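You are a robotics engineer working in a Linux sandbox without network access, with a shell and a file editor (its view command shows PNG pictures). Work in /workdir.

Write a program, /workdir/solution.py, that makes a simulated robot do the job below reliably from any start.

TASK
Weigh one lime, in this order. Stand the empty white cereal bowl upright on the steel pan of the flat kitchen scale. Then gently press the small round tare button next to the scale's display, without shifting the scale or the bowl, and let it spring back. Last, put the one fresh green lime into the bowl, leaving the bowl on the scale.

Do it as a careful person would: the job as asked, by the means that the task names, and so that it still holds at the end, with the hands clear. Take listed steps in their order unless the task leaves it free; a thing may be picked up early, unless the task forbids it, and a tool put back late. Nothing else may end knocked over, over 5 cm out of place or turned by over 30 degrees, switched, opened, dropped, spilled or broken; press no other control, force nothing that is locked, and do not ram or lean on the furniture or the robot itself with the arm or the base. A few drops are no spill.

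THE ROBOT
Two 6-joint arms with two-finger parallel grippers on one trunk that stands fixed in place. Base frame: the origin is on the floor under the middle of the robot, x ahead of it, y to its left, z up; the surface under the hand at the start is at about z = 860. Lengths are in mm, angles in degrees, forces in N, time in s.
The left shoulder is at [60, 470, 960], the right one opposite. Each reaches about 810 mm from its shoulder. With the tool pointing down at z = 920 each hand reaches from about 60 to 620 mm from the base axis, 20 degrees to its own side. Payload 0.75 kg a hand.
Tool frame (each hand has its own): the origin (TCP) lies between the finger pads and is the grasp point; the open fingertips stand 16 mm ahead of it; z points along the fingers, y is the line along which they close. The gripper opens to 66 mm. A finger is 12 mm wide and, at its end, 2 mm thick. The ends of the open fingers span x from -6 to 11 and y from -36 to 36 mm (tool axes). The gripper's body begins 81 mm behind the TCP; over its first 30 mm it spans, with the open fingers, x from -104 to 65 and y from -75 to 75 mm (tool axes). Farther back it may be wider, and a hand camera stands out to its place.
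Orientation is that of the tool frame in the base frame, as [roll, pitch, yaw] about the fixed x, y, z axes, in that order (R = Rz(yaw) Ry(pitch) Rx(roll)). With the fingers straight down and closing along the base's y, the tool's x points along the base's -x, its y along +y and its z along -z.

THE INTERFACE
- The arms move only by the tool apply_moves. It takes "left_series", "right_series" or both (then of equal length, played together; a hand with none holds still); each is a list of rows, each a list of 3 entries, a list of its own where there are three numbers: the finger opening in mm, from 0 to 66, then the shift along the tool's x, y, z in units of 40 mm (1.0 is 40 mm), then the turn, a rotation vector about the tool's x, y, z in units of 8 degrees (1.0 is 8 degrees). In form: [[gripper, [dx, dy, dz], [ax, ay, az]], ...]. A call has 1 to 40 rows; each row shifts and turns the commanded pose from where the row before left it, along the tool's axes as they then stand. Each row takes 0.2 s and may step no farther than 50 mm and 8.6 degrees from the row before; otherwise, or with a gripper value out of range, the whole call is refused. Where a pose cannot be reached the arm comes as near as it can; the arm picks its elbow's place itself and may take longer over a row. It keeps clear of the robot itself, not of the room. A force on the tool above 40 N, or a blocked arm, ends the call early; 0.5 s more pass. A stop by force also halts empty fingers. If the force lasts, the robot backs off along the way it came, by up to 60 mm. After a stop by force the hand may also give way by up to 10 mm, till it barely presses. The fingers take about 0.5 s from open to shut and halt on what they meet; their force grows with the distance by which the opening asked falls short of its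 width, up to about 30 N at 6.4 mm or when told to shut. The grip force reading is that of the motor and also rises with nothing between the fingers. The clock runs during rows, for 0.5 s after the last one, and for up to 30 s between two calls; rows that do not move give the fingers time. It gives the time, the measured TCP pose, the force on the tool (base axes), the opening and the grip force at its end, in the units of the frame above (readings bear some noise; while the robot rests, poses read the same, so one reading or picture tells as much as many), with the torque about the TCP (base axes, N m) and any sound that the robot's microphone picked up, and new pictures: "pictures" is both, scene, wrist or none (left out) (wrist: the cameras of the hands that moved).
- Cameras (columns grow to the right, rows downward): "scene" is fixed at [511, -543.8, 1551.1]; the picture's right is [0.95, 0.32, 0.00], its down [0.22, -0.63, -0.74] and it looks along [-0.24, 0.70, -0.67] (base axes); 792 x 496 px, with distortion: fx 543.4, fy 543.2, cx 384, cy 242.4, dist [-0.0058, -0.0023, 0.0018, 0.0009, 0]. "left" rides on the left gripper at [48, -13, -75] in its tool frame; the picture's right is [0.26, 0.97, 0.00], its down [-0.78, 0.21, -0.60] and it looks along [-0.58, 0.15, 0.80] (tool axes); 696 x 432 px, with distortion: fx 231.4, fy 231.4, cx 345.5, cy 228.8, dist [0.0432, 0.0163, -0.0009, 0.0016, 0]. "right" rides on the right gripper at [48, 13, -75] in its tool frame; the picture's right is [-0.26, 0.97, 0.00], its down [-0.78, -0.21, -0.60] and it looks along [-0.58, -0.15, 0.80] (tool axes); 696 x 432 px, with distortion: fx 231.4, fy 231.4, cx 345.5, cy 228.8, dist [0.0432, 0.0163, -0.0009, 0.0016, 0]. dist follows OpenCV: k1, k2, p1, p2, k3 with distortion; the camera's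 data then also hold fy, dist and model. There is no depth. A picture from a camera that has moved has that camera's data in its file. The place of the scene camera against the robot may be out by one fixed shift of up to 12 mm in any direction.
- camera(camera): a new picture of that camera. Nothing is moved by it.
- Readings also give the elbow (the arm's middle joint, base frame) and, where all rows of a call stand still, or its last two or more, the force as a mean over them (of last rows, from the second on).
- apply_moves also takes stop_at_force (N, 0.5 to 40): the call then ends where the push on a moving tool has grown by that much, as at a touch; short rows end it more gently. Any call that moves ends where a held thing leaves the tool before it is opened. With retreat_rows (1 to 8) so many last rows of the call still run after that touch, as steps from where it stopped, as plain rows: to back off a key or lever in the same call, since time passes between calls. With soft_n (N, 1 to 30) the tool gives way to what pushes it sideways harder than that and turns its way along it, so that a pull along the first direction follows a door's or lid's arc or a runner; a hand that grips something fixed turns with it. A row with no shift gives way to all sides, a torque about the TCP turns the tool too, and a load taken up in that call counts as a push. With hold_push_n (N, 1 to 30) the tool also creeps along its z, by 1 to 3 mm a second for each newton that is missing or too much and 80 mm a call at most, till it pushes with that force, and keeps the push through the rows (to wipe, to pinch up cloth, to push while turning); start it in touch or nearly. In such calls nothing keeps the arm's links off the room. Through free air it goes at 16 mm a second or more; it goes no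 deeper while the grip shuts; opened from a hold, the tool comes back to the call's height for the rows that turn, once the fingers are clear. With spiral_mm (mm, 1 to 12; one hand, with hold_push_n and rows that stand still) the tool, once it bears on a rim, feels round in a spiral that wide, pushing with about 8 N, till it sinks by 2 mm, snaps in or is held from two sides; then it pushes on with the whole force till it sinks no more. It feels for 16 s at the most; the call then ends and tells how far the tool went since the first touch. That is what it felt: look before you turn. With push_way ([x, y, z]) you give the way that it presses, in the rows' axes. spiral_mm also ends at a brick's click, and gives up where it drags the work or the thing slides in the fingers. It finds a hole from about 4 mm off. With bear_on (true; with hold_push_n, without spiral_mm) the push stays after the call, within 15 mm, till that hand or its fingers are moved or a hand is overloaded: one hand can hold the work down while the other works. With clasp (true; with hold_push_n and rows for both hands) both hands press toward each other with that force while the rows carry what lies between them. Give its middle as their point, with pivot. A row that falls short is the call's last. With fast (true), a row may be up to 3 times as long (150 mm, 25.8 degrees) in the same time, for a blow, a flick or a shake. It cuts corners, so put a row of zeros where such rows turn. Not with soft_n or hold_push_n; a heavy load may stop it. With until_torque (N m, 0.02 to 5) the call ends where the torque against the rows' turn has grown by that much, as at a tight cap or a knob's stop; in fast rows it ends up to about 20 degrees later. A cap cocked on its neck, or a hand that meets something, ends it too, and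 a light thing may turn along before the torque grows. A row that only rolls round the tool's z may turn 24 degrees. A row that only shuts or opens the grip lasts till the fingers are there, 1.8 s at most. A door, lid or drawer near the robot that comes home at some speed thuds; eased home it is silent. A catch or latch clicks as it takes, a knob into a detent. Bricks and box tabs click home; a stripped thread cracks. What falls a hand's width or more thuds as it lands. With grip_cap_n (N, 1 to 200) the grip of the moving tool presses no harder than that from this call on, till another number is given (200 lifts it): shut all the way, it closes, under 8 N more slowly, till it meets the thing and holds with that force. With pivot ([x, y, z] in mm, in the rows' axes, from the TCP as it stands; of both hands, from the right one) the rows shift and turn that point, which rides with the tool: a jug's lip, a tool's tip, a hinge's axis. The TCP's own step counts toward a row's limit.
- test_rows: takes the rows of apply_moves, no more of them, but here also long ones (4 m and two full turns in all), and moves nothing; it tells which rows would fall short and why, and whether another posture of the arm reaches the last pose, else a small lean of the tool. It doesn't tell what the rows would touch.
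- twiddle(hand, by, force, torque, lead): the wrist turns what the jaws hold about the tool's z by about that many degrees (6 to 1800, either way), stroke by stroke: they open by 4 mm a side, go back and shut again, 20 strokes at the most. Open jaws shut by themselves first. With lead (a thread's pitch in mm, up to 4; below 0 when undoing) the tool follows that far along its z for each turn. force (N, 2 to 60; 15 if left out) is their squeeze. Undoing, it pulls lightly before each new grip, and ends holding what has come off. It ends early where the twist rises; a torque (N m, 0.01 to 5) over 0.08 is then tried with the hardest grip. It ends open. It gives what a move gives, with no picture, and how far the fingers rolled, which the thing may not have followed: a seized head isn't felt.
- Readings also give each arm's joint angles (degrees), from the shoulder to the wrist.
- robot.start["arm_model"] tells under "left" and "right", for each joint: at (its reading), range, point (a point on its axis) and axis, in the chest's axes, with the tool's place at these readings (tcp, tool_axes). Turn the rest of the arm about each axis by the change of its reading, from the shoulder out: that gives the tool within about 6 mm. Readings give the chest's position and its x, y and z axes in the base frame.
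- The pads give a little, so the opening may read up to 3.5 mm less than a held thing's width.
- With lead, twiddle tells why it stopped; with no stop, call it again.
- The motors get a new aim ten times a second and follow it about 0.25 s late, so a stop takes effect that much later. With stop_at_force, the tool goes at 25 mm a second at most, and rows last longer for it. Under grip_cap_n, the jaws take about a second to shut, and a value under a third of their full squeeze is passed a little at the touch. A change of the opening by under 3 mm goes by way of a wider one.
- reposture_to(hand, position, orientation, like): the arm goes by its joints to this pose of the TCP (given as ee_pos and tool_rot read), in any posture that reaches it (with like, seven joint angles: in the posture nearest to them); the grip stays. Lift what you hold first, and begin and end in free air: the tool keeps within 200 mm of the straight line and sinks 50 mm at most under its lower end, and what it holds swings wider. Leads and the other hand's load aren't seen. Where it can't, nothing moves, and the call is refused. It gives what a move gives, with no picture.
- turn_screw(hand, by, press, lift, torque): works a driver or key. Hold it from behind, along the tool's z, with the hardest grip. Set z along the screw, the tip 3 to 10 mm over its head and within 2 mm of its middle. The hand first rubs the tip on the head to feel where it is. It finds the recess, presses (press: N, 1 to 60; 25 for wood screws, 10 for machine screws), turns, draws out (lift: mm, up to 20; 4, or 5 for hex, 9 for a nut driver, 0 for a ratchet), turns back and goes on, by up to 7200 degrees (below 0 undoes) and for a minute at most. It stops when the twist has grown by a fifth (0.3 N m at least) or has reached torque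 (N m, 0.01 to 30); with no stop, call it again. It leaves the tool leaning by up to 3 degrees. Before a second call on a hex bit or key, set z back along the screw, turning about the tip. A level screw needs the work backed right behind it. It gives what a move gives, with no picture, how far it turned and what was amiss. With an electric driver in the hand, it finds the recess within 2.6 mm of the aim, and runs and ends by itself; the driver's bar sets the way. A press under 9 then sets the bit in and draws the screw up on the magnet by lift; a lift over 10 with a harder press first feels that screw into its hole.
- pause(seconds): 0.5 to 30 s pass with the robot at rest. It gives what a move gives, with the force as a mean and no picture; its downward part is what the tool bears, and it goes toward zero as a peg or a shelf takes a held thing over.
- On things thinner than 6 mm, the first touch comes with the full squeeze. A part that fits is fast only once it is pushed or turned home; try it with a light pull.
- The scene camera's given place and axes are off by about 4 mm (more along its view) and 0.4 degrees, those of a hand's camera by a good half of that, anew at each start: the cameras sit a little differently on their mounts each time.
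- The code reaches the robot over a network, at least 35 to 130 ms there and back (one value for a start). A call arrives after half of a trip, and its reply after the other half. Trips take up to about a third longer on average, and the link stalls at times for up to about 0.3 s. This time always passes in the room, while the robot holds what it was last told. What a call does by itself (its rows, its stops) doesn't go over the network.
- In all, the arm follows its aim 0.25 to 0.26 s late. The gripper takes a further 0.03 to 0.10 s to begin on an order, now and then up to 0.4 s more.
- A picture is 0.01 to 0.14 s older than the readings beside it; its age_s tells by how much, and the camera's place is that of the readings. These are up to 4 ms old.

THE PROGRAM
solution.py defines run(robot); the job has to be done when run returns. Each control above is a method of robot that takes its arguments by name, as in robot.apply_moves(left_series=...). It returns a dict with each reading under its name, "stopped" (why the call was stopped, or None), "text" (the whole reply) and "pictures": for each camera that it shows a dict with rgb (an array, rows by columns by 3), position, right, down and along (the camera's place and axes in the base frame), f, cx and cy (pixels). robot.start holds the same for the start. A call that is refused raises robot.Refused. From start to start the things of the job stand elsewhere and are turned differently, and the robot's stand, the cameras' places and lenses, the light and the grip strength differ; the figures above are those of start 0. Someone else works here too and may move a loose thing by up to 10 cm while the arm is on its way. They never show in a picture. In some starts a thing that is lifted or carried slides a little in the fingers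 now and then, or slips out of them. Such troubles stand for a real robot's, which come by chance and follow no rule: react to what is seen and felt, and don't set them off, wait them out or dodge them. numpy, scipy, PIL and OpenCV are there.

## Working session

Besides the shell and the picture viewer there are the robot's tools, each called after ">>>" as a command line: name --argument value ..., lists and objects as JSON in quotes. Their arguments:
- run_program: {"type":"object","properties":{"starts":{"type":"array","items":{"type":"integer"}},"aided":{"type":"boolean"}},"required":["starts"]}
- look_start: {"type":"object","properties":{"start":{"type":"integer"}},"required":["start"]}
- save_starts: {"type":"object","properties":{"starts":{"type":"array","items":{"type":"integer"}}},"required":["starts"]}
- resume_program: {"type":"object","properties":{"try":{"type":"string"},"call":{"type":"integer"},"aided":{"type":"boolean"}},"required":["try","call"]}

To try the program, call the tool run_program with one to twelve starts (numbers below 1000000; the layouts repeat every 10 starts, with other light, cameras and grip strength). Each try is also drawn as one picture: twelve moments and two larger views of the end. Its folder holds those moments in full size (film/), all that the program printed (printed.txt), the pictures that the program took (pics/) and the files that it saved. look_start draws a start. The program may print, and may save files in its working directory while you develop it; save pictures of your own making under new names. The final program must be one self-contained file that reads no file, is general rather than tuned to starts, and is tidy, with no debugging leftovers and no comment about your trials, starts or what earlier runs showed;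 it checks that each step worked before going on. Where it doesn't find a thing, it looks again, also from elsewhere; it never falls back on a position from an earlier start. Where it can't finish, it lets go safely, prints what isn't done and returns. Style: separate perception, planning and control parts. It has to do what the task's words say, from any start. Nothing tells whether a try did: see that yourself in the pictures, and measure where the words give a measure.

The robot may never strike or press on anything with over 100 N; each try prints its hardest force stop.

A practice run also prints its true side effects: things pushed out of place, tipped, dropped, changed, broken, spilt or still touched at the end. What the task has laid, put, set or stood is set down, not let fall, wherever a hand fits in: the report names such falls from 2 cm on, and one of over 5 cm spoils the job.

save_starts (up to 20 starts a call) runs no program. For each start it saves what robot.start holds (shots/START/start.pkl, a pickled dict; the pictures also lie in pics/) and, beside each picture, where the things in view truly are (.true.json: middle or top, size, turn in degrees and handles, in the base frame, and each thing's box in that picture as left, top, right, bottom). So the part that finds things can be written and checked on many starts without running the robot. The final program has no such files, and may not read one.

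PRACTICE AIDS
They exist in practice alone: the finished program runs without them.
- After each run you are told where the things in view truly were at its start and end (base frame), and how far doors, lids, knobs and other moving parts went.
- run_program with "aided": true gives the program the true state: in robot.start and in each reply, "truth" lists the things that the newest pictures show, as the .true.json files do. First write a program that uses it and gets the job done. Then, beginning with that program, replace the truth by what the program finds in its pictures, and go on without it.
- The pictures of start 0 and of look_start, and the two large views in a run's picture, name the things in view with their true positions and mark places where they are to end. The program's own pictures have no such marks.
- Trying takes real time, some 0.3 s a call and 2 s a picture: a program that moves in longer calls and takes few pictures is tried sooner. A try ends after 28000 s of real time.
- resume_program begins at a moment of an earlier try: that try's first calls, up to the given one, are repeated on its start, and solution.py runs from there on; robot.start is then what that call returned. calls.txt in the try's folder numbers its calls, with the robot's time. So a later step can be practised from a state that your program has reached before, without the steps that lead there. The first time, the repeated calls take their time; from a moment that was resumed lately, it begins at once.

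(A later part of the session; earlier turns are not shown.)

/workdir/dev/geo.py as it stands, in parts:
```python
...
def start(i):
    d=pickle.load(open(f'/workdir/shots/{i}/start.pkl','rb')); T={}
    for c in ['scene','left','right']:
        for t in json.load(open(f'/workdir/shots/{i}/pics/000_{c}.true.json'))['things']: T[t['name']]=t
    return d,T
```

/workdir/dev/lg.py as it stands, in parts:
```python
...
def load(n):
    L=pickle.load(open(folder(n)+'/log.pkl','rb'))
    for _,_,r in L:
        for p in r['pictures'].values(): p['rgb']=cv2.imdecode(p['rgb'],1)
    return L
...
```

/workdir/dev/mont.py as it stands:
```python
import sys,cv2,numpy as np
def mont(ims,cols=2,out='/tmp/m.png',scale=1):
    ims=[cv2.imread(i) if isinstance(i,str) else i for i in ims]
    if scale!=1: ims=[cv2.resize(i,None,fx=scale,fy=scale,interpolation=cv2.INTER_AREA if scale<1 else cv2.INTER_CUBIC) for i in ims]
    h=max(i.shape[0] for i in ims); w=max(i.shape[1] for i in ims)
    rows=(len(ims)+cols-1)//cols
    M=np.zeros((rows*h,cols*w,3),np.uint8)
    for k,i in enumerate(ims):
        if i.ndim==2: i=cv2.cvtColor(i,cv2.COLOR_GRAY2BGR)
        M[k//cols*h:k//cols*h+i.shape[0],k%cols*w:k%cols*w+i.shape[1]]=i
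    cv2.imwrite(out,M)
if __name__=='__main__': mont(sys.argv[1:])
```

```bash
cd /workdir/dev; cat p2.py; echo ------; cat v0.py; echo ------; cat harness.py
```

```text
from p1 import *
from scipy.optimize import least_squares
LIME_RADII = np.array([28.5, 24.0, 23.5])

def lime_blobs(view):
    """Outlines of the yellow-green patches, largest first."""
    hsv = cv2.cvtColor(cv2.GaussianBlur(view.rgb.astype(np.float32) / 255, (0, 0), 0.8), cv2.COLOR_RGB2HSV)
    hue, saturation, value = np.moveaxis(hsv, -1, 0)
    chroma = saturation * value * ((hue > 52) & (hue < 100) & (saturation > 0.3))
    count, labels, stats, _ = cv2.connectedComponentsWithStats(
        cv2.morphologyEx((chroma > 0.16).astype(np.uint8), cv2.MORPH_OPEN, np.ones((3, 3))))
    blobs = []
    for label in 1 + np.argsort(-stats[1:, cv2.CC_STAT_AREA])[:5]:
        patch = labels == label
        strong = np.percentile(chroma[patch], 85)
        if patch.sum() >= 60 and strong > 0.25:
            contours, _ = cv2.findContours((patch & (chroma > 0.38 * strong)).astype(np.uint8), cv2.RETR_EXTERNAL, cv2.CHAIN_APPROX_NONE)
            blobs.append(max(contours, key=cv2.contourArea)[:, 0].astype(float))
    return blobs

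def fit_lime(view, blob, tilt, height, doubt):
    level = turn([*tilt, 0])
    origin = (view.origin - view.pivot) @ level + view.pivot
    blob = blob + 0.5 * unit(blob - blob.mean(0))
    free = cv2.erode(view.free, np.ones((5, 5)), borderValue=0)
    clear = sample(free, blob[None])[0] > 0.99
    rays = view.rays(blob) @ level
    middle = unit(rays.mean(0))
    if clear.sum() < 15 or middle[2] > -0.15: return None
    rays = rays[clear][::max(1, clear.sum() // 80)]
    def gaps(v):
        squeeze = turn([0, 0, v[3]]) / LIME_RADII
        return (np.linalg.norm(np.cross((v[:3] - origin) @ squeeze, unit(rays @ squeeze)), axis=1) - 1) * LIME_RADII[1]
    def misses(v):
        g = gaps(v)
        return np.r_[np.sign(g) * np.sqrt(np.log1p(g ** 2)) * math.sqrt(10 / len(rays)), (v[2] - height) / doubt]
    start = origin + middle * (height - origin[2]) / middle[2]
    best = min((least_squares(misses, np.r_[start, yaw], x_scale=[1, 1, 1, 5], max_nfev=30) for yaw in (0, 60, 120)), key=lambda r: r.cost)
    pixel = np.linalg.norm(best.x[:3] - origin) / view.focal[0]
    return Sighting(best.x[:3], best.x[3], np.array(tilt, float), np.mean(np.abs(gaps(best.x)) < 1.5 + pixel), clear.mean())
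------

SHOULDER = {"left": np.array([60.0, 470.0, 960.0]), "right": np.array([60.0, -470.0, 960.0])}
WRIST_LENGTH = 200.0
def bearing(side, p): d = p - SHOULDER[side]; return math.degrees(math.atan2(d[1], d[0]))
def tool_axes(heading, lean, spin): return Rotation.from_euler("ZY", [heading, -lean], degrees=True).as_matrix() @ np.diag([-1.0, 1.0, -1.0]) @ turn([0, 0, spin])
def stretch(side, p, R): return np.linalg.norm(p - WRIST_LENGTH * R[:, 2] - SHOULDER[side])
def flat(h): return np.array([math.cos(math.radians(h)), math.sin(math.radians(h)), 0])
class Arm:
    def __init__(s, robot, side):
        s.robot, s.side = robot, side; s.take(robot.start); s.ap, s.aR, s.g = s.p.copy(), s.R.copy(), 66.0; s.tilt = np.zeros(2)
    def take(s, r):
        s.reply = r; s.p = np.array(r[s.side + "_ee_pos"], float); s.R = Rotation.from_euler("xyz", r[s.side + "_tool_rot"], degrees=True).as_matrix(); s.w = r[s.side + "_gripper_width"]
    def move(s, p=None, R=None, g=None, step=30, hold=0, **kw):
        p = s.ap if p is None else np.array(p, float); R = s.aR if R is None else R; g = s.g if g is None else g
        rv = Rotation.from_matrix(s.aR.T @ R).as_rotvec(degrees=True)
        n = max(1, math.ceil(np.linalg.norm(p - s.ap) / step), math.ceil(np.linalg.norm(rv) / 8))
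        rows = [[float(g), ((s.aR @ turn(rv * i / n)).T @ (p - s.ap) / n / 40).tolist(), (rv / n / 8).tolist()] for i in range(n)] + [[float(g), [0, 0, 0], [0, 0, 0]]] * hold
        s.take(s.robot.apply_moves(**{s.side + "_series": rows}, **kw)); s.ap, s.aR, s.g = p, R, g
        note('      lag', s.p - p, 'stretch %.0f' % stretch(s.side, p, R))
        return s.reply
    def settle(s, p, R=None, tol=3, tries=3, **kw):
        s.move(p, R, **kw)
        for _ in range(tries):
            if np.linalg.norm(p - s.p) < tol: break
            s.move(s.ap + p - s.p)
    def look(s):
        r = s.robot.camera(camera=s.side)
        return View(r["pictures"][s.side], (s.p, s.R, s.w))
    def read(s, R): return turn([*s.tilt, 0]) @ R
def find(view, O, c, tilt, doubt, radius, yaws=(0,)):
    C = search_outline(view, O, c, tilt, radius, yaws, 3)
    return max([fit_outline(view, O, s, [50, 50, 8, 10, doubt, doubt], Sighting(c, s.yaw, np.array(tilt))) for s in C], key=lambda s: s.support * s.seen)
def lime(view, tilt):
    F = [f for f in (fit_lime(view, b, tilt, 883.5, 6) for b in lime_blobs(view)) if f]
    return max(F, key=lambda s: s.support * s.seen) if F else None
_WATCH = ['find', 'lime']
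def run(robot):
    L, Rr = Arm(robot, 'left'), Arm(robot, 'right')
    v = View(robot.start['pictures']['scene'])
    scale = find(v, SCALE_OUTLINE, np.array([450, 0, 878.]), (0, 0), .1, 300, range(-180, 180, 4))
    bowl = find(v, RIM_OUTLINE, np.array([450, 0, 927.]), (0, 0), .1, 400)
    lm = lime(v, (0, 0))
    Rr.move([250, -200, 1130])
    LEAN = 20
    def grasp(c, h=None):
        h = bearing('left', c) if h is None else h
        return c - 69 * flat(h) - 11 * UP, tool_axes(h, LEAN, 90)
    doubt = 4
    for back in (130, 80, 55):
        p, R = grasp(bowl.position)
        L.move(p - back * R[:, 2] + (back - 55) * 0.5 * R[:, 0], L.read(R), g=60)
        bowl = find(L.look(), RIM_OUTLINE, np.r_[bowl.position[:2], 927], L.tilt, doubt, 120); L.tilt = bowl.tilt; doubt = 2
    p, R = grasp(bowl.position)
    L.settle(p, L.read(R), step=15)
    b2 = find(L.look(), RIM_OUTLINE, bowl.position, L.tilt, 1, 20)
    L.move(g=0, hold=2, pictures='both')
    p0 = L.p.copy()
    L.settle(L.p + 40 * UP, step=12, tol=6)
    L.move(pictures='both')
    held = find(L.look(), RIM_OUTLINE, bowl.position + L.p - p0, L.tilt, 6, 20)
    pan = scale.place(PAN_CENTRE); pan[2] = bowl.position[2] + 18
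    p, R = grasp(pan)
    L.move(p + 22 * UP, L.read(R), step=20, pictures='both')
    for k in range(7): L.move(p + (15 - 4 * k) * UP)
    L.move(pictures='both')
    L.move(g=40, hold=1, pictures='both')
    L.move(p - 90 * R[:, 2], pictures='both')
    L.move([250, 280, 1115], tool_axes(0, 0, 0), g=66)
    h = bearing('right', scale.place(BUTTON_TOP)); R = tool_axes(h, 22, 0); TIP = np.array([8, 0, 16.]); doubt = 4
    for back, up in ((40, 110), (0, 50), (0, 20)):
        b = scale.place(BUTTON_TOP)
        Rr.move(b + up * UP - back * flat(h) - R @ TIP, Rr.read(R), g=0 if up < 100 else 66)
        scale = find(Rr.look(), SCALE_OUTLINE, scale.position, Rr.tilt, doubt, 30, (scale.yaw - 3, scale.yaw, scale.yaw + 3)); Rr.tilt = scale.tilt; doubt = 1
    b = scale.place(BUTTON_TOP) - R @ TIP
    Rr.settle(b + 8 * UP, tol=1.5); p0 = Rr.ap.copy()
    for k in range(1, 10): Rr.move(p0 - 2.5 * k * UP, hold=2, pictures='wrist' if k % 2 else 'none')
    Rr.move(b + 70 * UP, pictures='both')
    Rr.move(b + 130 * UP - 60 * flat(h), g=66)
    for up in (120, 55):
        h = bearing('right', lm.position); spin = (h - lm.yaw) % 180
        spin = spin if spin > 90 else spin - 180; spin = np.clip(spin, -168, 168)
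        R = tool_axes(h, 5, spin); HOLD = np.array([3, 0, 6.])
        Rr.move(lm.position + up * UP - R @ HOLD, Rr.read(R))
        lm = lime(Rr.look(), Rr.tilt)
    Rr.settle(lm.position - R @ HOLD, step=15, tol=2)
    Rr.move(pictures='wrist')
    Rr.move(g=0, hold=2, pictures='both')
    Rr.move(Rr.p + 130 * UP, pictures='both')
    c = scale.place(PAN_CENTRE) + 68 * UP; sg = np.sign(spin)
    for back in (110, 60, 0):
        h = bearing('right', c)
        for l in range(10, 50):
            R = tool_axes(h + 8 * sg, l, 180); p = c - 27 * UP - R @ HOLD
            if stretch('right', p, Rr.read(R)) < 592: break
        if back == 110: Rr.move(R=tool_axes(bearing('right', Rr.p), 10, 165 * sg))
        Rr.move(p - back * R[:, 2], Rr.read(R), step=20, pictures='scene')
        c = find(Rr.look(), RIM_OUTLINE, c, Rr.tilt, 2, 30).position
    Rr.move(g=56, hold=1, pictures='both')
    Rr.move(p - 120 * R[:, 2], pictures='both')
------


# ---- development harness ----
import pickle as _pickle, traceback as _tb, time as _time
_LOG=[]; _NOTES=open('notes.txt','w')
np.set_printoptions(suppress=True,precision=1,linewidth=220)
def note(*a): print(*a,file=_NOTES,flush=True)
def _pack(r):
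    r=dict(r); r['pictures']={k:{**p,'rgb':cv2.imencode('.png',np.ascontiguousarray(p['rgb']))[1]} for k,p in r.get('pictures',{}).items()}; return r
class _Recorder:
    def __init__(s,robot): s._r=robot; s.start=robot.start; s.Refused=robot.Refused; _LOG.append(('start',{},_pack(robot.start)))
    def __getattr__(s,name):
        def call(**kw):
            r=getattr(s._r,name)(**kw); _LOG.append((name,kw,_pack(r))); o=''
            for h in ('left','right'):
                if h+'_series' in kw or kw.get('hand')==h:
                    o+=f" {h[0]} n{len(kw.get(h+'_series',[]))} {r[h+'_ee_pos']} F{r[h+'_ft_force']} w{r[h+'_gripper_width']}/{r[h+'_grasp_force']}"
            extra={k:v for k,v in kw.items() if 'series' not in k and k!='pictures'}
            known=('t:','left','right','chest')
            words=[l for l in r['text'].split('\n') if not l.startswith(known)]
            note(f"#{len(_LOG)-1} t{r.get('t')}{o} {extra or ''} {list(r['pictures']) or ''} {r['stopped'] or ''} {words or ''}")
            return r
        return call
def _watch(name):
    f=globals()[name]
    def g(*a,**k):
        t=_time.process_time(); r=f(*a,**k)
        if isinstance(r,Sighting): note(f'    {name}: {r.position} yaw {r.yaw:.1f} tilt {r.tilt} sup {r.support:.2f} seen {r.seen:.2f} ({_time.process_time()-t:.1f}s)')
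        else: note(f'    {name}: {r}')
        return r
    globals()[name]=g
for _n in _WATCH:
    if _n in globals(): _watch(_n)
_run=run
def run(robot):
    try: _run(_Recorder(robot))
    except BaseException: note(_tb.format_exc()); raise
    finally: _pickle.dump(_LOG,open('log.pkl','wb'))
```

```bash
cd /workdir/dev; for f in lg.py tr.py geo.py cal.py t1.py kin.py clr.py; do echo "------ $f"; cat $f; done
```

```text
------ lg.py
import pickle,cv2,glob,sys,numpy as np
from mont import mont
def folder(n): return sorted(glob.glob(f'/workdir/runs/*_start{n}'))[-1] if str(n).isdigit() else '/workdir/runs/'+n
def load(n):
    L=pickle.load(open(folder(n)+'/log.pkl','rb'))
    for _,_,r in L:
        for p in r['pictures'].values(): p['rgb']=cv2.imdecode(p['rgb'],1)
    return L
if __name__=='__main__':
    L=load(sys.argv[1]); ims=[]
    for a in sys.argv[4:]:
        k=int(a.rstrip('sw'))
        for c,p in L[k][2]['pictures'].items():
            if a[-1]=='s' and c!='scene' or a[-1]=='w' and c=='scene': continue
            im=p['rgb'][...,::-1].copy(); cv2.putText(im,f'{k} {c}',(5,25),0,0.9,(0,255,255),2); ims.append(im)
    mont(ims,int(sys.argv[2]),scale=float(sys.argv[3]))
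------ tr.py
from lg import *
L=load(sys.argv[1]); last={}
for i,(n,kw,r) in enumerate(L):
    for t in r.get('truth',[]):
        if t['name'] in ('cereal bowl','lime','kitchen scale','kitchen scale tare button'):
            v=(t['centre'],t.get('tilt'),t.get('now'),t.get('yaw'))
            if last.get(t['name'])!=v: print(i,r.get('t'),t['name'],v)
            last[t['name']]=v
------ geo.py
import numpy as np, cv2, pickle, json
from scipy.spatial.transform import Rotation as Rot
def rpy(r): return Rot.from_euler('xyz', r, degrees=True).as_matrix()
def camR(c):
    M=np.array([c['right'],c['down'],c['along']],float).T
    u,_,v=np.linalg.svd(M); return u@v
def proj(c,P,R=None,p=None):
    R=camR(c) if R is None else R; p=np.array(c['position']) if p is None else p
    q=(np.asarray(P,float)-p)@R
    x=q[...,0]/q[...,2]; y=q[...,1]/q[...,2]; k1,k2,p1,p2,k3=c['dist']; r=x*x+y*y
    s=1+k1*r+k2*r*r+k3*r**3
    return np.stack([c['f']*(x*s+2*p1*x*y+p2*(r+2*x*x))+c['cx'],c['fy']*(y*s+p1*(r+2*y*y)+2*p2*x*y)+c['cy']],-1)
def rect(c,cx,cy,z,half,res):
    a=np.arange(-half,half,res); X,Y=np.meshgrid(a,a,indexing='ij')
    uv=proj(c,np.stack([cx-X,cy-Y,np.full_like(X,z)],-1)).astype(np.float32)
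    return cv2.remap(c['rgb'],uv[...,0],uv[...,1],cv2.INTER_CUBIC)
def start(i):
    d=pickle.load(open(f'/workdir/shots/{i}/start.pkl','rb')); T={}
    for c in ['scene','left','right']:
        for t in json.load(open(f'/workdir/shots/{i}/pics/000_{c}.true.json'))['things']: T[t['name']]=t
    return d,T
------ cal.py
from p1 import *; from geo import start,rpy; from mont import mont; import pickle,time
np.set_printoptions(suppress=True,precision=1,linewidth=200)
def draw(v,o,s,im=None):
    im=v.rgb[...,::-1].copy() if im is None else im
    for u in v.project(v.read(s.place(o.points),s.tilt)): cv2.circle(im,tuple(np.clip(u*8,-1e5,1e5).astype(int)),7,(0,0,255),-1,cv2.LINE_AA,3)
    return im
def wview(r,h): return View(r['pictures'][h],(np.array(r[h+'_ee_pos']),rpy(r[h+'_tool_rot']),r[h+'_gripper_width']))
if __name__=='__main__':
 ims=[]
 for n in [1,3,5]:
  d,T=start(n); L=pickle.load(open(f'../runs/003_start{n}/log.pkl','rb'))
  c=np.array(T['kitchen scale']['centre'])+[0,0,9]
  for e in L:
    r=e['reply']; h=e['side']
    if h not in r['pictures']: continue
    v=wview(r,h); t=time.time(); C=[]
    for a in (-3,0,3):
      for b in (-3,0,3): C+=search_outline(v,SCALE_OUTLINE,c,(a,b),40,range(-8,9,4),1)
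    C.sort(key=lambda s:-s.support)
    F=[fit_outline(v,SCALE_OUTLINE,s,[50,50,15,10,6,6],Sighting(c)) for s in C[:3]]
    s=max(F,key=lambda s:s.support*s.seen)
    # true pose of tool
    E=(turn([*s.tilt,0])@turn([0,0,s.yaw])).T; p,R,_=v.tool
    tp=c+turn([0,0,-s.yaw])@(p-s.position); rv=Rotation.from_matrix(E).as_rotvec(degrees=True)
    print(n,h[0],np.array(r[h+'_joint angles'])[[0,1,3,5,6]].round(),f'{s.support:.2f} {s.seen:.2f}','dp',tp-p,'rot base',rv,'tool',R.T@rv, 'dp tool',R.T@(tp-p))
    ims.append(draw(v,SCALE_OUTLINE,s))
 mont([ims[i] for i in (20,24,29,30,35,39)],2)
------ t1.py
from cal import *; from p2 import *; import sys
for n in range(20):
    d,T=start(n); v=View(d['pictures']['scene']); t=time.time()
    c=np.array(T['kitchen scale']['centre'])+[0,0,9]
    C=search_outline(v,SCALE_OUTLINE,np.array([450,0,878.]),(0,0),380,range(-180,180,4),4,3.0)
    F=[fit_outline(v,SCALE_OUTLINE,s,[50,50,6,10,.1,.1],reaches=(6,4,3,2.5)) for s in C]
    s=max(F,key=lambda s:s.support); t1=time.time()-t
    b=np.array(T['cereal bowl']['centre'])+[0,0,34]
    B=search_outline(v,RIM_OUTLINE,np.array([450,0,927.]),(0,0),450,[0],4,2.5)
    G=[fit_outline(v,RIM_OUTLINE,s,[50,50,6,1,.1,.1],reaches=(5,3,2.5)) for s in B]
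    print(n,f'{t1:.1f}s scale',s.position-c,round(s.yaw,1),' '.join(f'{a.support:.2f}/{x.support:.2f}' for a,x in zip(C,F)),'| bowl',G[0].position-b,' '.join(f'{a.support:.2f}/{x.support:.2f}' for a,x in zip(B,G)))
    l=T['lime']
    o=''
    for h in ['scene','left','right']:
        w=v if h=='scene' else wview(d,h)
        for bl in lime_blobs(w):
            f=fit_lime(w,bl,(0,0),883.5,6)
            if f: o+=f' | {h[0]} {f.position-l["centre"]} {(f.yaw-l["yaw"]+90)%180-90:.0f} {f.support:.2f} {f.seen:.2f}'
    print('     lime',o)
------ kin.py
from geo import *
class Chain:
    def __init__(s,start,side):
        m=start['arm_model'][side]; use=[i for i,a in enumerate(m['axis']) if np.linalg.norm(a)>0]
        s.use=use; ch=np.array(start['chest position'])
        s.at=np.array(m['at'])[use]; s.pt=np.array(m['point'])[use]+ch; s.ax=np.array(m['axis'])[use]; s.ax/=np.linalg.norm(s.ax,axis=1)[:,None]
        s.tcp=np.array(m['tcp'])+ch; s.R=Rot.from_matrix(np.array(m['tool_axes']).T).as_matrix()
    def fk(s,q):
        R=np.eye(3); t=np.zeros(3); A=[];P=[]
        for a,p,d in zip(s.ax,s.pt,q-s.at):
            A.append(R@a); P.append(R@p+t)
            r=Rot.from_rotvec(a*d,degrees=True).as_matrix(); t=t+R@(p-r@p); R=R@r
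        p=R@s.tcp+t; A=np.array(A)
        return p,R@s.R,np.vstack([np.cross(A,p-np.array(P)).T,A.T])
    def ik(s,p,R,q):
        q=np.array(q,float)
        for _ in range(30):
            p0,R0,J=s.fk(q); e=np.r_[p-p0,Rot.from_matrix(R@R0.T).as_rotvec()*200]; J[3:]*=200
            q+=np.degrees(np.linalg.solve(J.T@J+4*np.eye(6),J.T@e))
        return q
if __name__=='__main__':
  np.set_printoptions(suppress=True,precision=2,linewidth=200)
  for n in [3]:
    d,T=start(n); L=pickle.load(open(f'../runs/003_start{n}/log.pkl','rb'))
    C={h:Chain(d,h) for h in ['left','right']}; prev={h:C[h].at for h in C}
    for e in L:
        h=e['side']; r=e['reply']; q=np.array(r[h+'_joint angles'])[C[h].use]
        qm=C[h].ik(np.array(r[h+'_ee_pos']),rpy(r[h+'_tool_rot']),q); qc=C[h].ik(*e['cmd'][:2],q)
        print(h[0],qm.round(0),'model err',np.abs(qm-q).max().round(2),'move',(qm-prev[h]).round(0),'lag',qm-qc); prev[h]=qm
------ clr.py
from p1 import *
from base import lean,wristd,SH
prof=np.array([(73,-2),(71,-10),(68,-20),(63.5,-30),(57.5,-40),(49,-50),(37,-59),(25,-61),(0,-61)],float)
t=np.linspace(0,len(prof)-1,120); W=np.c_[np.interp(t,range(len(prof)),prof[:,0]),np.interp(t,range(len(prof)),prof[:,1])]
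def hand(op):
    P=[]
    for z,x0,x1,y1 in [(16,-4,10,2),(-55,-13,32,26),(-81,-20,32,42)]:
        P.append([(x,s*(op/2+y),z) for x in (x0,x1) for y in (0,y1) for s in (-1,1)])
    P=np.array(P,float); P=np.concatenate([P[i]+(P[i+1]-P[i])*k for i in (0,1) for k in np.linspace(0,1,15)])
    B=[(x,y,-81) for x in np.linspace(-104,65,15) for y in np.linspace(-75,75,13)]+[(x,y,-66) for x in (42,60) for y in (-22,0,22)]
    return np.vstack([P,B])
def clear(P,b):
    q=np.c_[np.linalg.norm(P[:,:2]-b[:2],axis=1),P[:,2]-b[2]]
    return np.linalg.norm(q[:,None]-W,axis=-1).min()-2.5
H=hand(56)
for D in (699,688,664,628):
    b=np.array([60+D*0.7,-470+D*0.714,946.]); u=np.array([.7,.714,0])
    for spin in (0,45,90,135,165):
        best=[]
        for l in range(10,50,2):
            for off in (0,5,10,15,20):
                R=lean('right',b,l,spin); p=b-off*u+[0,0,-59+23.5+5]-R@[3,0,6]
                if wristd('right',p,R)<=592: best.append((round(clear(H@R.T+p,b),1),l,off))
        print(D,spin,sorted(best)[-2:])
```

```bash
cd /workdir; cat runs/004_start3/notes.txt | cut -c1-220; cat runs/004_start3/printed.txt | head -30; ls runs/004_start3 runs/004_start3/film | head -50
```

```text
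    find: [539.1  21.2 878.5] yaw -0.2 tilt [-0. -0.] sup 0.96 seen 1.00 (3.4s)
    find: [502.6 211.7 934.2] yaw -0.0 tilt [ 0. -0.] sup 0.96 seen 1.00 (0.4s)
    lime: [288.2 -66.7 883.4] yaw 125.8 tilt [0. 0.] sup 0.83 seen 1.00 (0.1s)
#1 t5.7 r n4 [253.2, -198.0, 1127.7] F[7.8, 11.3, 8.4] w66.0/0.1    
      lag [ 3.2  2.  -2.3] stretch 498
#2 t9.5 l n16 [423.0, 299.3, 1041.0] F[11.3, -5.8, 6.0] w59.9/0.1    
      lag [-0.5 -2.  -4.3] stretch 431
#3 tNone {'camera': 'left'} ['left']  ['taken']
    find: [490.8 230.7 929.2] yaw -0.0 tilt [ 1.1 -1.3] sup 0.92 seen 0.86 (0.1s)
#4 t10.8 l n2 [412.9, 289.8, 994.4] F[7.2, -4.1, 4.7] w59.9/0.1    
      lag [0.3 1.4 1.1] stretch 394
#5 tNone {'camera': 'left'} ['left']  ['taken']
    find: [489.2 229.9 928.4] yaw -0.0 tilt [ 0.9 -1.6] sup 0.92 seen 0.79 (0.2s)
#6 t12.1 l n1 [413.1, 273.3, 975.8] F[2.1, 0.8, 6.6] w59.9/0.1    
      lag [0.5 0.6 6.7] stretch 386
#7 tNone {'camera': 'left'} ['left']  ['taken']
    find: [488.3 228.2 927.9] yaw -0.0 tilt [ 0.8 -1.7] sup 0.90 seen 0.80 (0.2s)
#8 t13.8 l n4 [430.2, 261.1, 924.5] F[2.2, 0.6, 6.6] w59.9/0.0    
      lag [ 2.  -1.   7.6] stretch 379
#9 t14.7 l n1 [428.4, 262.2, 916.2] F[1.3, -0.7, 6.5] w59.9/0.0    
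      lag [ 2.2 -0.9  6.9] stretch 374
#10 tNone {'camera': 'left'} ['left']  ['taken']
    find: [488.  224.5 927.7] yaw -0.1 tilt [ 0.8 -2.2] sup 0.66 seen 0.68 (0.2s)
#11 t16.6 l n3 [427.8, 261.8, 914.7] F[0.0, -1.9, 6.5] w10.7/22.6  ['scene', 'left']  
      lag [ 1.6 -1.3  5.4] stretch 374
#12 t18.1 l n4 [423.6, 264.0, 935.4] F[1.4, -0.8, -13.9] w10.7/21.8    
      lag [ -4.2   2.2 -19.3] stretch 395
#13 t18.9 l n1 [428.1, 260.8, 955.2] F[1.8, -1.6, -14.0] w10.7/22.2    
      lag [ -3.9   1.2 -18.8] stretch 408
#14 t19.8 l n1 [428.5, 260.7, 955.9] F[3.2, -0.8, -12.6] w10.7/21.5  ['scene', 'left']  
      lag [ -3.5   1.1 -18.1] stretch 408
#15 tNone {'camera': 'left'} ['left']  ['taken']
    find: [480.  233.4 969.7] yaw 0.0 tilt [ 1.7 -2.2] sup 0.84 seen 0.27 (0.1s)
#16 t23.1 l n11 [505.6, 72.9, 952.2] F[-20.6, 19.1, -6.8] w10.5/22.0  ['scene', 'left']  
      lag [-0.3  5.5 -4.7] stretch 561
#17 t24.0 l n1 [506.9, 71.4, 950.9] F[2.2, -2.8, 5.4] w10.4/21.7    
      lag [1. 4. 1.] stretch 559
#18 t24.8 l n1 [507.5, 71.0, 946.7] F[2.3, -0.7, 4.0] w10.4/22.4    
      lag [1.6 3.6 0.8] stretch 557
#19 t25.7 l n1 [507.3, 70.7, 942.7] F[2.5, -2.5, 3.8] w10.4/22.0    
      lag [1.4 3.3 0.8] stretch 556
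#20 t26.5 l n1 [507.7, 70.5, 939.2] F[3.2, -2.1, 4.0] w10.4/22.2    
      lag [1.8 3.1 1.3] stretch 555
#21 t27.3 l n1 [507.1, 69.4, 936.6] F[3.2, -2.3, 3.6] w10.4/21.8    
      lag [1.2 2.  2.7] stretch 554
#22 t28.1 l n1 [507.9, 68.5, 934.4] F[4.7, -2.2, 6.5] w10.4/21.7    
      lag [2.  1.1 4.5] stretch 553
#23 t28.9 l n1 [507.9, 67.2, 932.8] F[10.7, -10.0, 11.9] w10.1/22.2    
      lag [ 2.  -0.2  6.9] stretch 552
#24 t29.8 l n1 [507.9, 67.1, 932.8] F[9.1, -9.4, 12.0] w10.1/22.4  ['scene', 'left']  
      lag [ 2.  -0.3  6.9] stretch 552
#25 t31.0 l n2 [507.1, 67.5, 929.2] F[6.9, -6.3, 6.0] w40.2/0.0  ['scene', 'left']  
      lag [1.2 0.1 3.3] stretch 552
#26 t32.6 l n4 [484.3, 86.5, 997.1] F[1.4, 0.5, -9.6] w40.2/0.2  ['scene', 'left']  
      lag [  1.3  -1.6 -22.4] stretch 557
#27 t36.7 l n17 [252.1, 275.8, 1114.5] F[10.1, -9.5, 6.2] w66.2/0.1    
      lag [ 2.1 -4.2 -0.5] stretch 445
#28 t39.2 r n9 [422.6, -63.6, 1014.0] F[-9.2, -9.9, -2.3] w66.0/0.0    
      lag [-4.5 -1.4  4.6] stretch 529
#29 tNone {'camera': 'right'} ['right']  ['taken']
    find: [518.7  29.1 884. ] yaw 0.2 tilt [ 1.6 -0.6] sup 0.76 seen 0.73 (0.1s)
#30 t40.8 r n3 [433.3, -27.6, 958.7] F[-11.8, -14.4, -2.2] w0.0/16.9    
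      lag [-0.6 -2.4  3.9] stretch 532
#31 tNone {'camera': 'right'} ['right']  ['taken']
    find: [522.2  28.5 882.6] yaw 0.1 tilt [ 1.9 -0.7] sup 0.98 seen 0.67 (0.1s)
#32 t42.1 r n2 [436.4, -22.2, 932.4] F[0.8, 2.1, 5.7] w0.0/17.0    
      lag [-0.9  3.5  9. ] stretch 523
#33 tNone {'camera': 'right'} ['right']  ['taken']
    find: [523.7  27.1 882.2] yaw -0.0 tilt [ 1.9 -0.8] sup 0.81 seen 0.55 (0.3s)
#34 t43.3 r n1 [438.3, -24.4, 920.6] F[1.6, 2.5, 5.8] w0.0/16.3    
      lag [-0.4  2.4  9.6] stretch 520
#35 t44.1 r n1 [438.3, -27.3, 910.2] F[1.1, 1.5, 5.3] w0.0/17.3    
      lag [-0.7  1.8  8.7] stretch 516
#36 t45.4 r n3 [438.3, -27.5, 905.4] F[-0.6, -1.9, 5.2] w0.0/16.5  ['right']  
      lag [-0.7  1.6  6.4] stretch 515
#37 t46.6 r n3 [438.6, -28.0, 903.5] F[-1.0, -1.8, 3.4] w0.0/17.3    
      lag [-0.4  1.1  7. ] stretch 514
#38 t47.8 r n3 [438.7, -28.0, 902.0] F[-4.5, -3.4, 4.7] w0.0/17.3  ['right']  
      lag [-0.3  1.1  8. ] stretch 514
#39 t49.1 r n3 [439.4, -27.3, 900.4] F[-3.6, -3.9, 6.4] w0.0/16.9    ['heard: click']
      lag [0.4 1.8 8.9] stretch 513
#40 t50.3 r n3 [439.8, -26.8, 900.1] F[-5.1, -4.2, 7.3] w0.0/17.1  ['right']  
      lag [ 0.8  2.3 11.1] stretch 513
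#41 t51.6 r n3 [440.6, -25.8, 900.1] F[-2.8, -2.5, 11.0] w0.0/16.7    
      lag [ 1.6  3.3 13.6] stretch 512
#42 t52.8 r n3 [441.3, -25.1, 900.3] F[0.8, 0.0, 11.2] w0.0/17.0  ['right']  
      lag [ 2.3  4.  16.3] stretch 512
#43 t54.0 r n3 [441.9, -24.6, 900.0] F[1.0, 1.7, 15.0] w0.0/16.8    
      lag [ 2.9  4.5 18.5] stretch 511
#44 t55.4 r n3 [442.2, -24.2, 900.0] F[1.9, 0.8, 17.9] w0.0/16.8  ['right']  
      lag [ 3.2  4.9 21. ] stretch 511
#45 t56.8 r n4 [439.0, -28.9, 951.5] F[0.2, 1.2, -7.5] w0.0/17.1  ['scene', 'right']  
      lag [  0.3  -2.1 -21.5] stretch 539
#46 t58.2 r n3 [400.2, -69.7, 1022.5] F[13.1, 13.5, 2.0] w65.5/0.0    
      lag [  1.7   1.7 -10.5] stretch 511
#47 t61.4 r n13 [293.2, -67.9, 1000.9] F[9.5, 16.4, 0.5] w65.5/0.0    
      lag [ 3.5  1.7 -8.4] stretch 502
#48 tNone {'camera': 'right'} ['right']  ['taken']
    lime: [271.  -53.  887.2] yaw -61.9 tilt [ 1.9 -0.8] sup 0.72 seen 1.00 (0.1s)
#49 t63.0 r n3 [274.9, -57.3, 955.4] F[1.0, 0.2, 6.1] w65.5/0.0    
      lag [ 2.7 -1.2  7.4] stretch 478
#50 tNone {'camera': 'right'} ['right']  ['taken']
    lime: [274.7 -53.1 885.6] yaw 107.7 tilt [ 1.9 -0.8] sup 0.71 seen 1.00 (0.1s)
#51 t64.6 r n4 [276.2, -53.3, 899.7] F[0.1, 1.5, 5.7] w65.5/0.1    
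      lag [0.4 2.9 8.2] stretch 461
#52 t65.4 r n1 [276.3, -56.3, 891.5] F[0.1, 2.4, 6.0] w65.5/0.0    
      lag [0.8 2.9 8.3] stretch 456
#53 t66.3 r n1 [276.2, -56.7, 890.8] F[0.9, 2.3, 6.1] w65.5/0.1  ['right']  
      lag [0.7 2.5 7.6] stretch 456
#54 t67.7 r n3 [276.1, -56.3, 890.1] F[2.8, 6.8, 10.9] w43.4/22.0  ['scene', 'right']  
      lag [0.6 2.9 6.9] stretch 456
#55 t69.5 r n5 [277.6, -54.6, 1004.4] F[0.5, 0.6, -8.2] w43.4/21.5  ['scene', 'right']  
      lag [  1.5   1.7 -15.7] stretch 512
#56 t71.5 r n6 [278.5, -54.7, 1009.4] F[6.0, 12.4, -0.8] w43.4/21.3    
      lag [  2.4   1.6 -10.7] stretch 503
#57 t74.5 r n12 [499.8, -25.3, 1021.4] F[-15.6, -14.9, -4.5] w43.4/21.1  ['scene']  
      lag [-4.2 -0.7  1.4] stretch 566
#58 tNone {'camera': 'right'} ['right']  ['taken']
    find: [567.9  25.  951.7] yaw -0.0 tilt [ 2.4 -0.7] sup 0.73 seen 0.55 (0.1s)
#59 t76.3 r n4 [538.6, -9.9, 976.0] F[-14.8, -12.2, -1.8] w43.4/21.5  ['scene']  
      lag [-3.  -0.9  1.2] stretch 566
#60 tNone {'camera': 'right'} ['right']  ['taken']
    find: [570.9  22.6 953.9] yaw -0.0 tilt [ 2.4 -0.3] sup 1.00 seen 0.47 (0.2s)
#61 t78.0 r n3 [565.2, 16.5, 933.4] F[-21.7, -20.3, -2.7] w43.4/21.8  ['scene']  
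      lag [-2.  -1.3  3.6] stretch 590
#62 tNone {'camera': 'right'} ['right']  ['taken']
    find: [570.6  22.8 954.4] yaw -0.0 tilt [ 1.8 -0.7] sup 0.97 seen 0.28 (0.1s)
#63 t79.5 r n2 [566.6, 16.8, 934.0] F[-19.1, -18.5, -1.3] w56.0/0.1  ['scene', 'right']  
      lag [-0.6 -1.   4.2] stretch 590
#64 t81.2 r n5 [524.6, -35.5, 1005.4] F[16.2, 15.8, 0.9] w56.6/0.1  ['scene', 'right']  
      lag [  2.9   4.8 -19. ] stretch 549
runs/004_start3:
calls.txt
film
film.png
log.pkl
notes.txt
pics
printed.txt
solution.py

runs/004_start3/film:
00_0s.png
01_11s.png
02_20s.png
03_28s.png
04_31s.png
05_39s.png
06_52s.png
07_63s.png
08_70s.png
09_76s.png
10_79s.png
11_81s.png
```

View /workdir/start0/pics/000_scene.png

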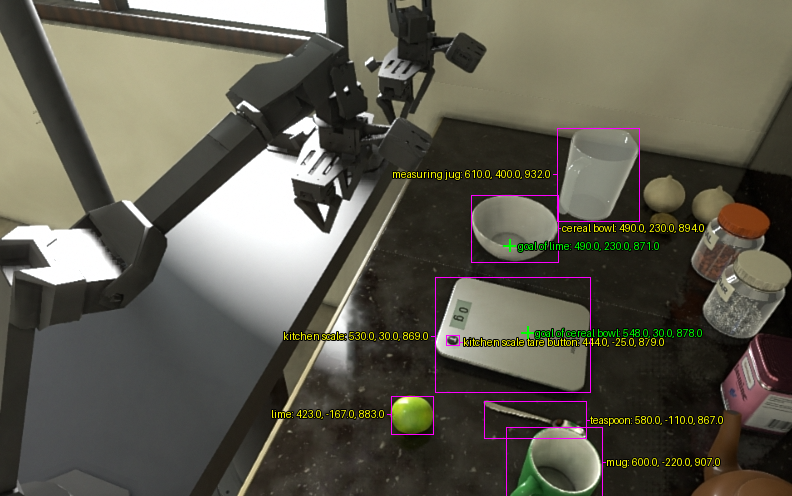

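```bash
cd /workdir/dev; python3 lg.py 3 2 1.0 29 31 33 45w 16w 26w; python3 - <<'E'
import pickle
d=pickle.load(open('/workdir/shots/3/start.pkl','rb'))
print(d['arm_model']['right']['range']); print(d.keys())
from lg import *
from geo import rpy
L=load(3)
print(L[39][2].keys(), L[39][2]['heard'], L[38][2].get('heard'))
print(L[39][2]['text'])
E
```

```text
[[-175.0, 175.0], [-104.0, 70.0], [0.0, 0.0], [2.0, 178.0], [-175.0, 175.0], [-105.0, 126.0], [-175.0, 175.0]]
dict_keys(['stopped', 'text', 't', 'left_ee_pos', 'left_tool_rot', 'left_ft_force', 'left_torque', 'left_gripper_width', 'left_grasp_force', 'left_joint angles', 'left_elbow', 'right_ee_pos', 'right_tool_rot', 'right_ft_force', 'right_torque', 'right_gripper_width', 'right_grasp_force', 'right_joint angles', 'right_elbow', 'chest position', 'chest axes', 'pictures', 'arm_model'])
dict_keys(['stopped', 'text', 't', 'left_ee_pos', 'left_tool_rot', 'left_ft_force', 'left_mean force', 'left_torque', 'left_gripper_width', 'left_grasp_force', 'left_joint angles', 'left_elbow', 'right_ee_pos', 'right_tool_rot', 'right_ft_force', 'right_mean force', 'right_torque', 'right_gripper_width', 'right_grasp_force', 'right_joint angles', 'right_elbow', "right joints allow a turn about the tool's z of", 'chest position', 'chest axes', 'heard', 'truth', 'pictures']) click None
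t: 49.1
left_ee_pos: [250.4, 277.8, 1114.1]
left_tool_rot: [179.9, -0.2, 179.5]
left_ft_force: [5.6, -6.3, 1.4]
left_mean force: [5.11, -5.99, 1.88]
left_torque: [-0.08, -0.22, -0.04]
left_gripper_width: 66.2
left_grasp_force: 0.1
left_joint angles: [45.2, -15.9, 0.0, 96.5, 0.1, 99.6, 44.6]
left_elbow: [44.2, 487.9, 1264.3]
right_ee_pos: [439.4, -27.3, 900.4]
right_tool_rot: [179.1, 24.5, -132.4]
right_ft_force: [-3.6, -3.9, 6.4]
right_mean force: [-2.9, -3.14, 6.5]
right_torque: [-0.4, 0.25, 0.04]
right_gripper_width: 0.0
right_grasp_force: 16.9
right_joint angles: [49.4, 33.6, 0.0, 74.8, 0.2, 47.1, 1.4]
right_elbow: [202.2, -306.5, 1176.6]
right joints allow a turn about the tool's z of: [170.0, -170.0]
chest position: [0.1, 0.0, 959.9]
chest axes: [[1.0, 0.0, 0.0001], [0.0, 1.0, 0.0], [-0.0001, 0.0, 1.0]]
heard: click
```

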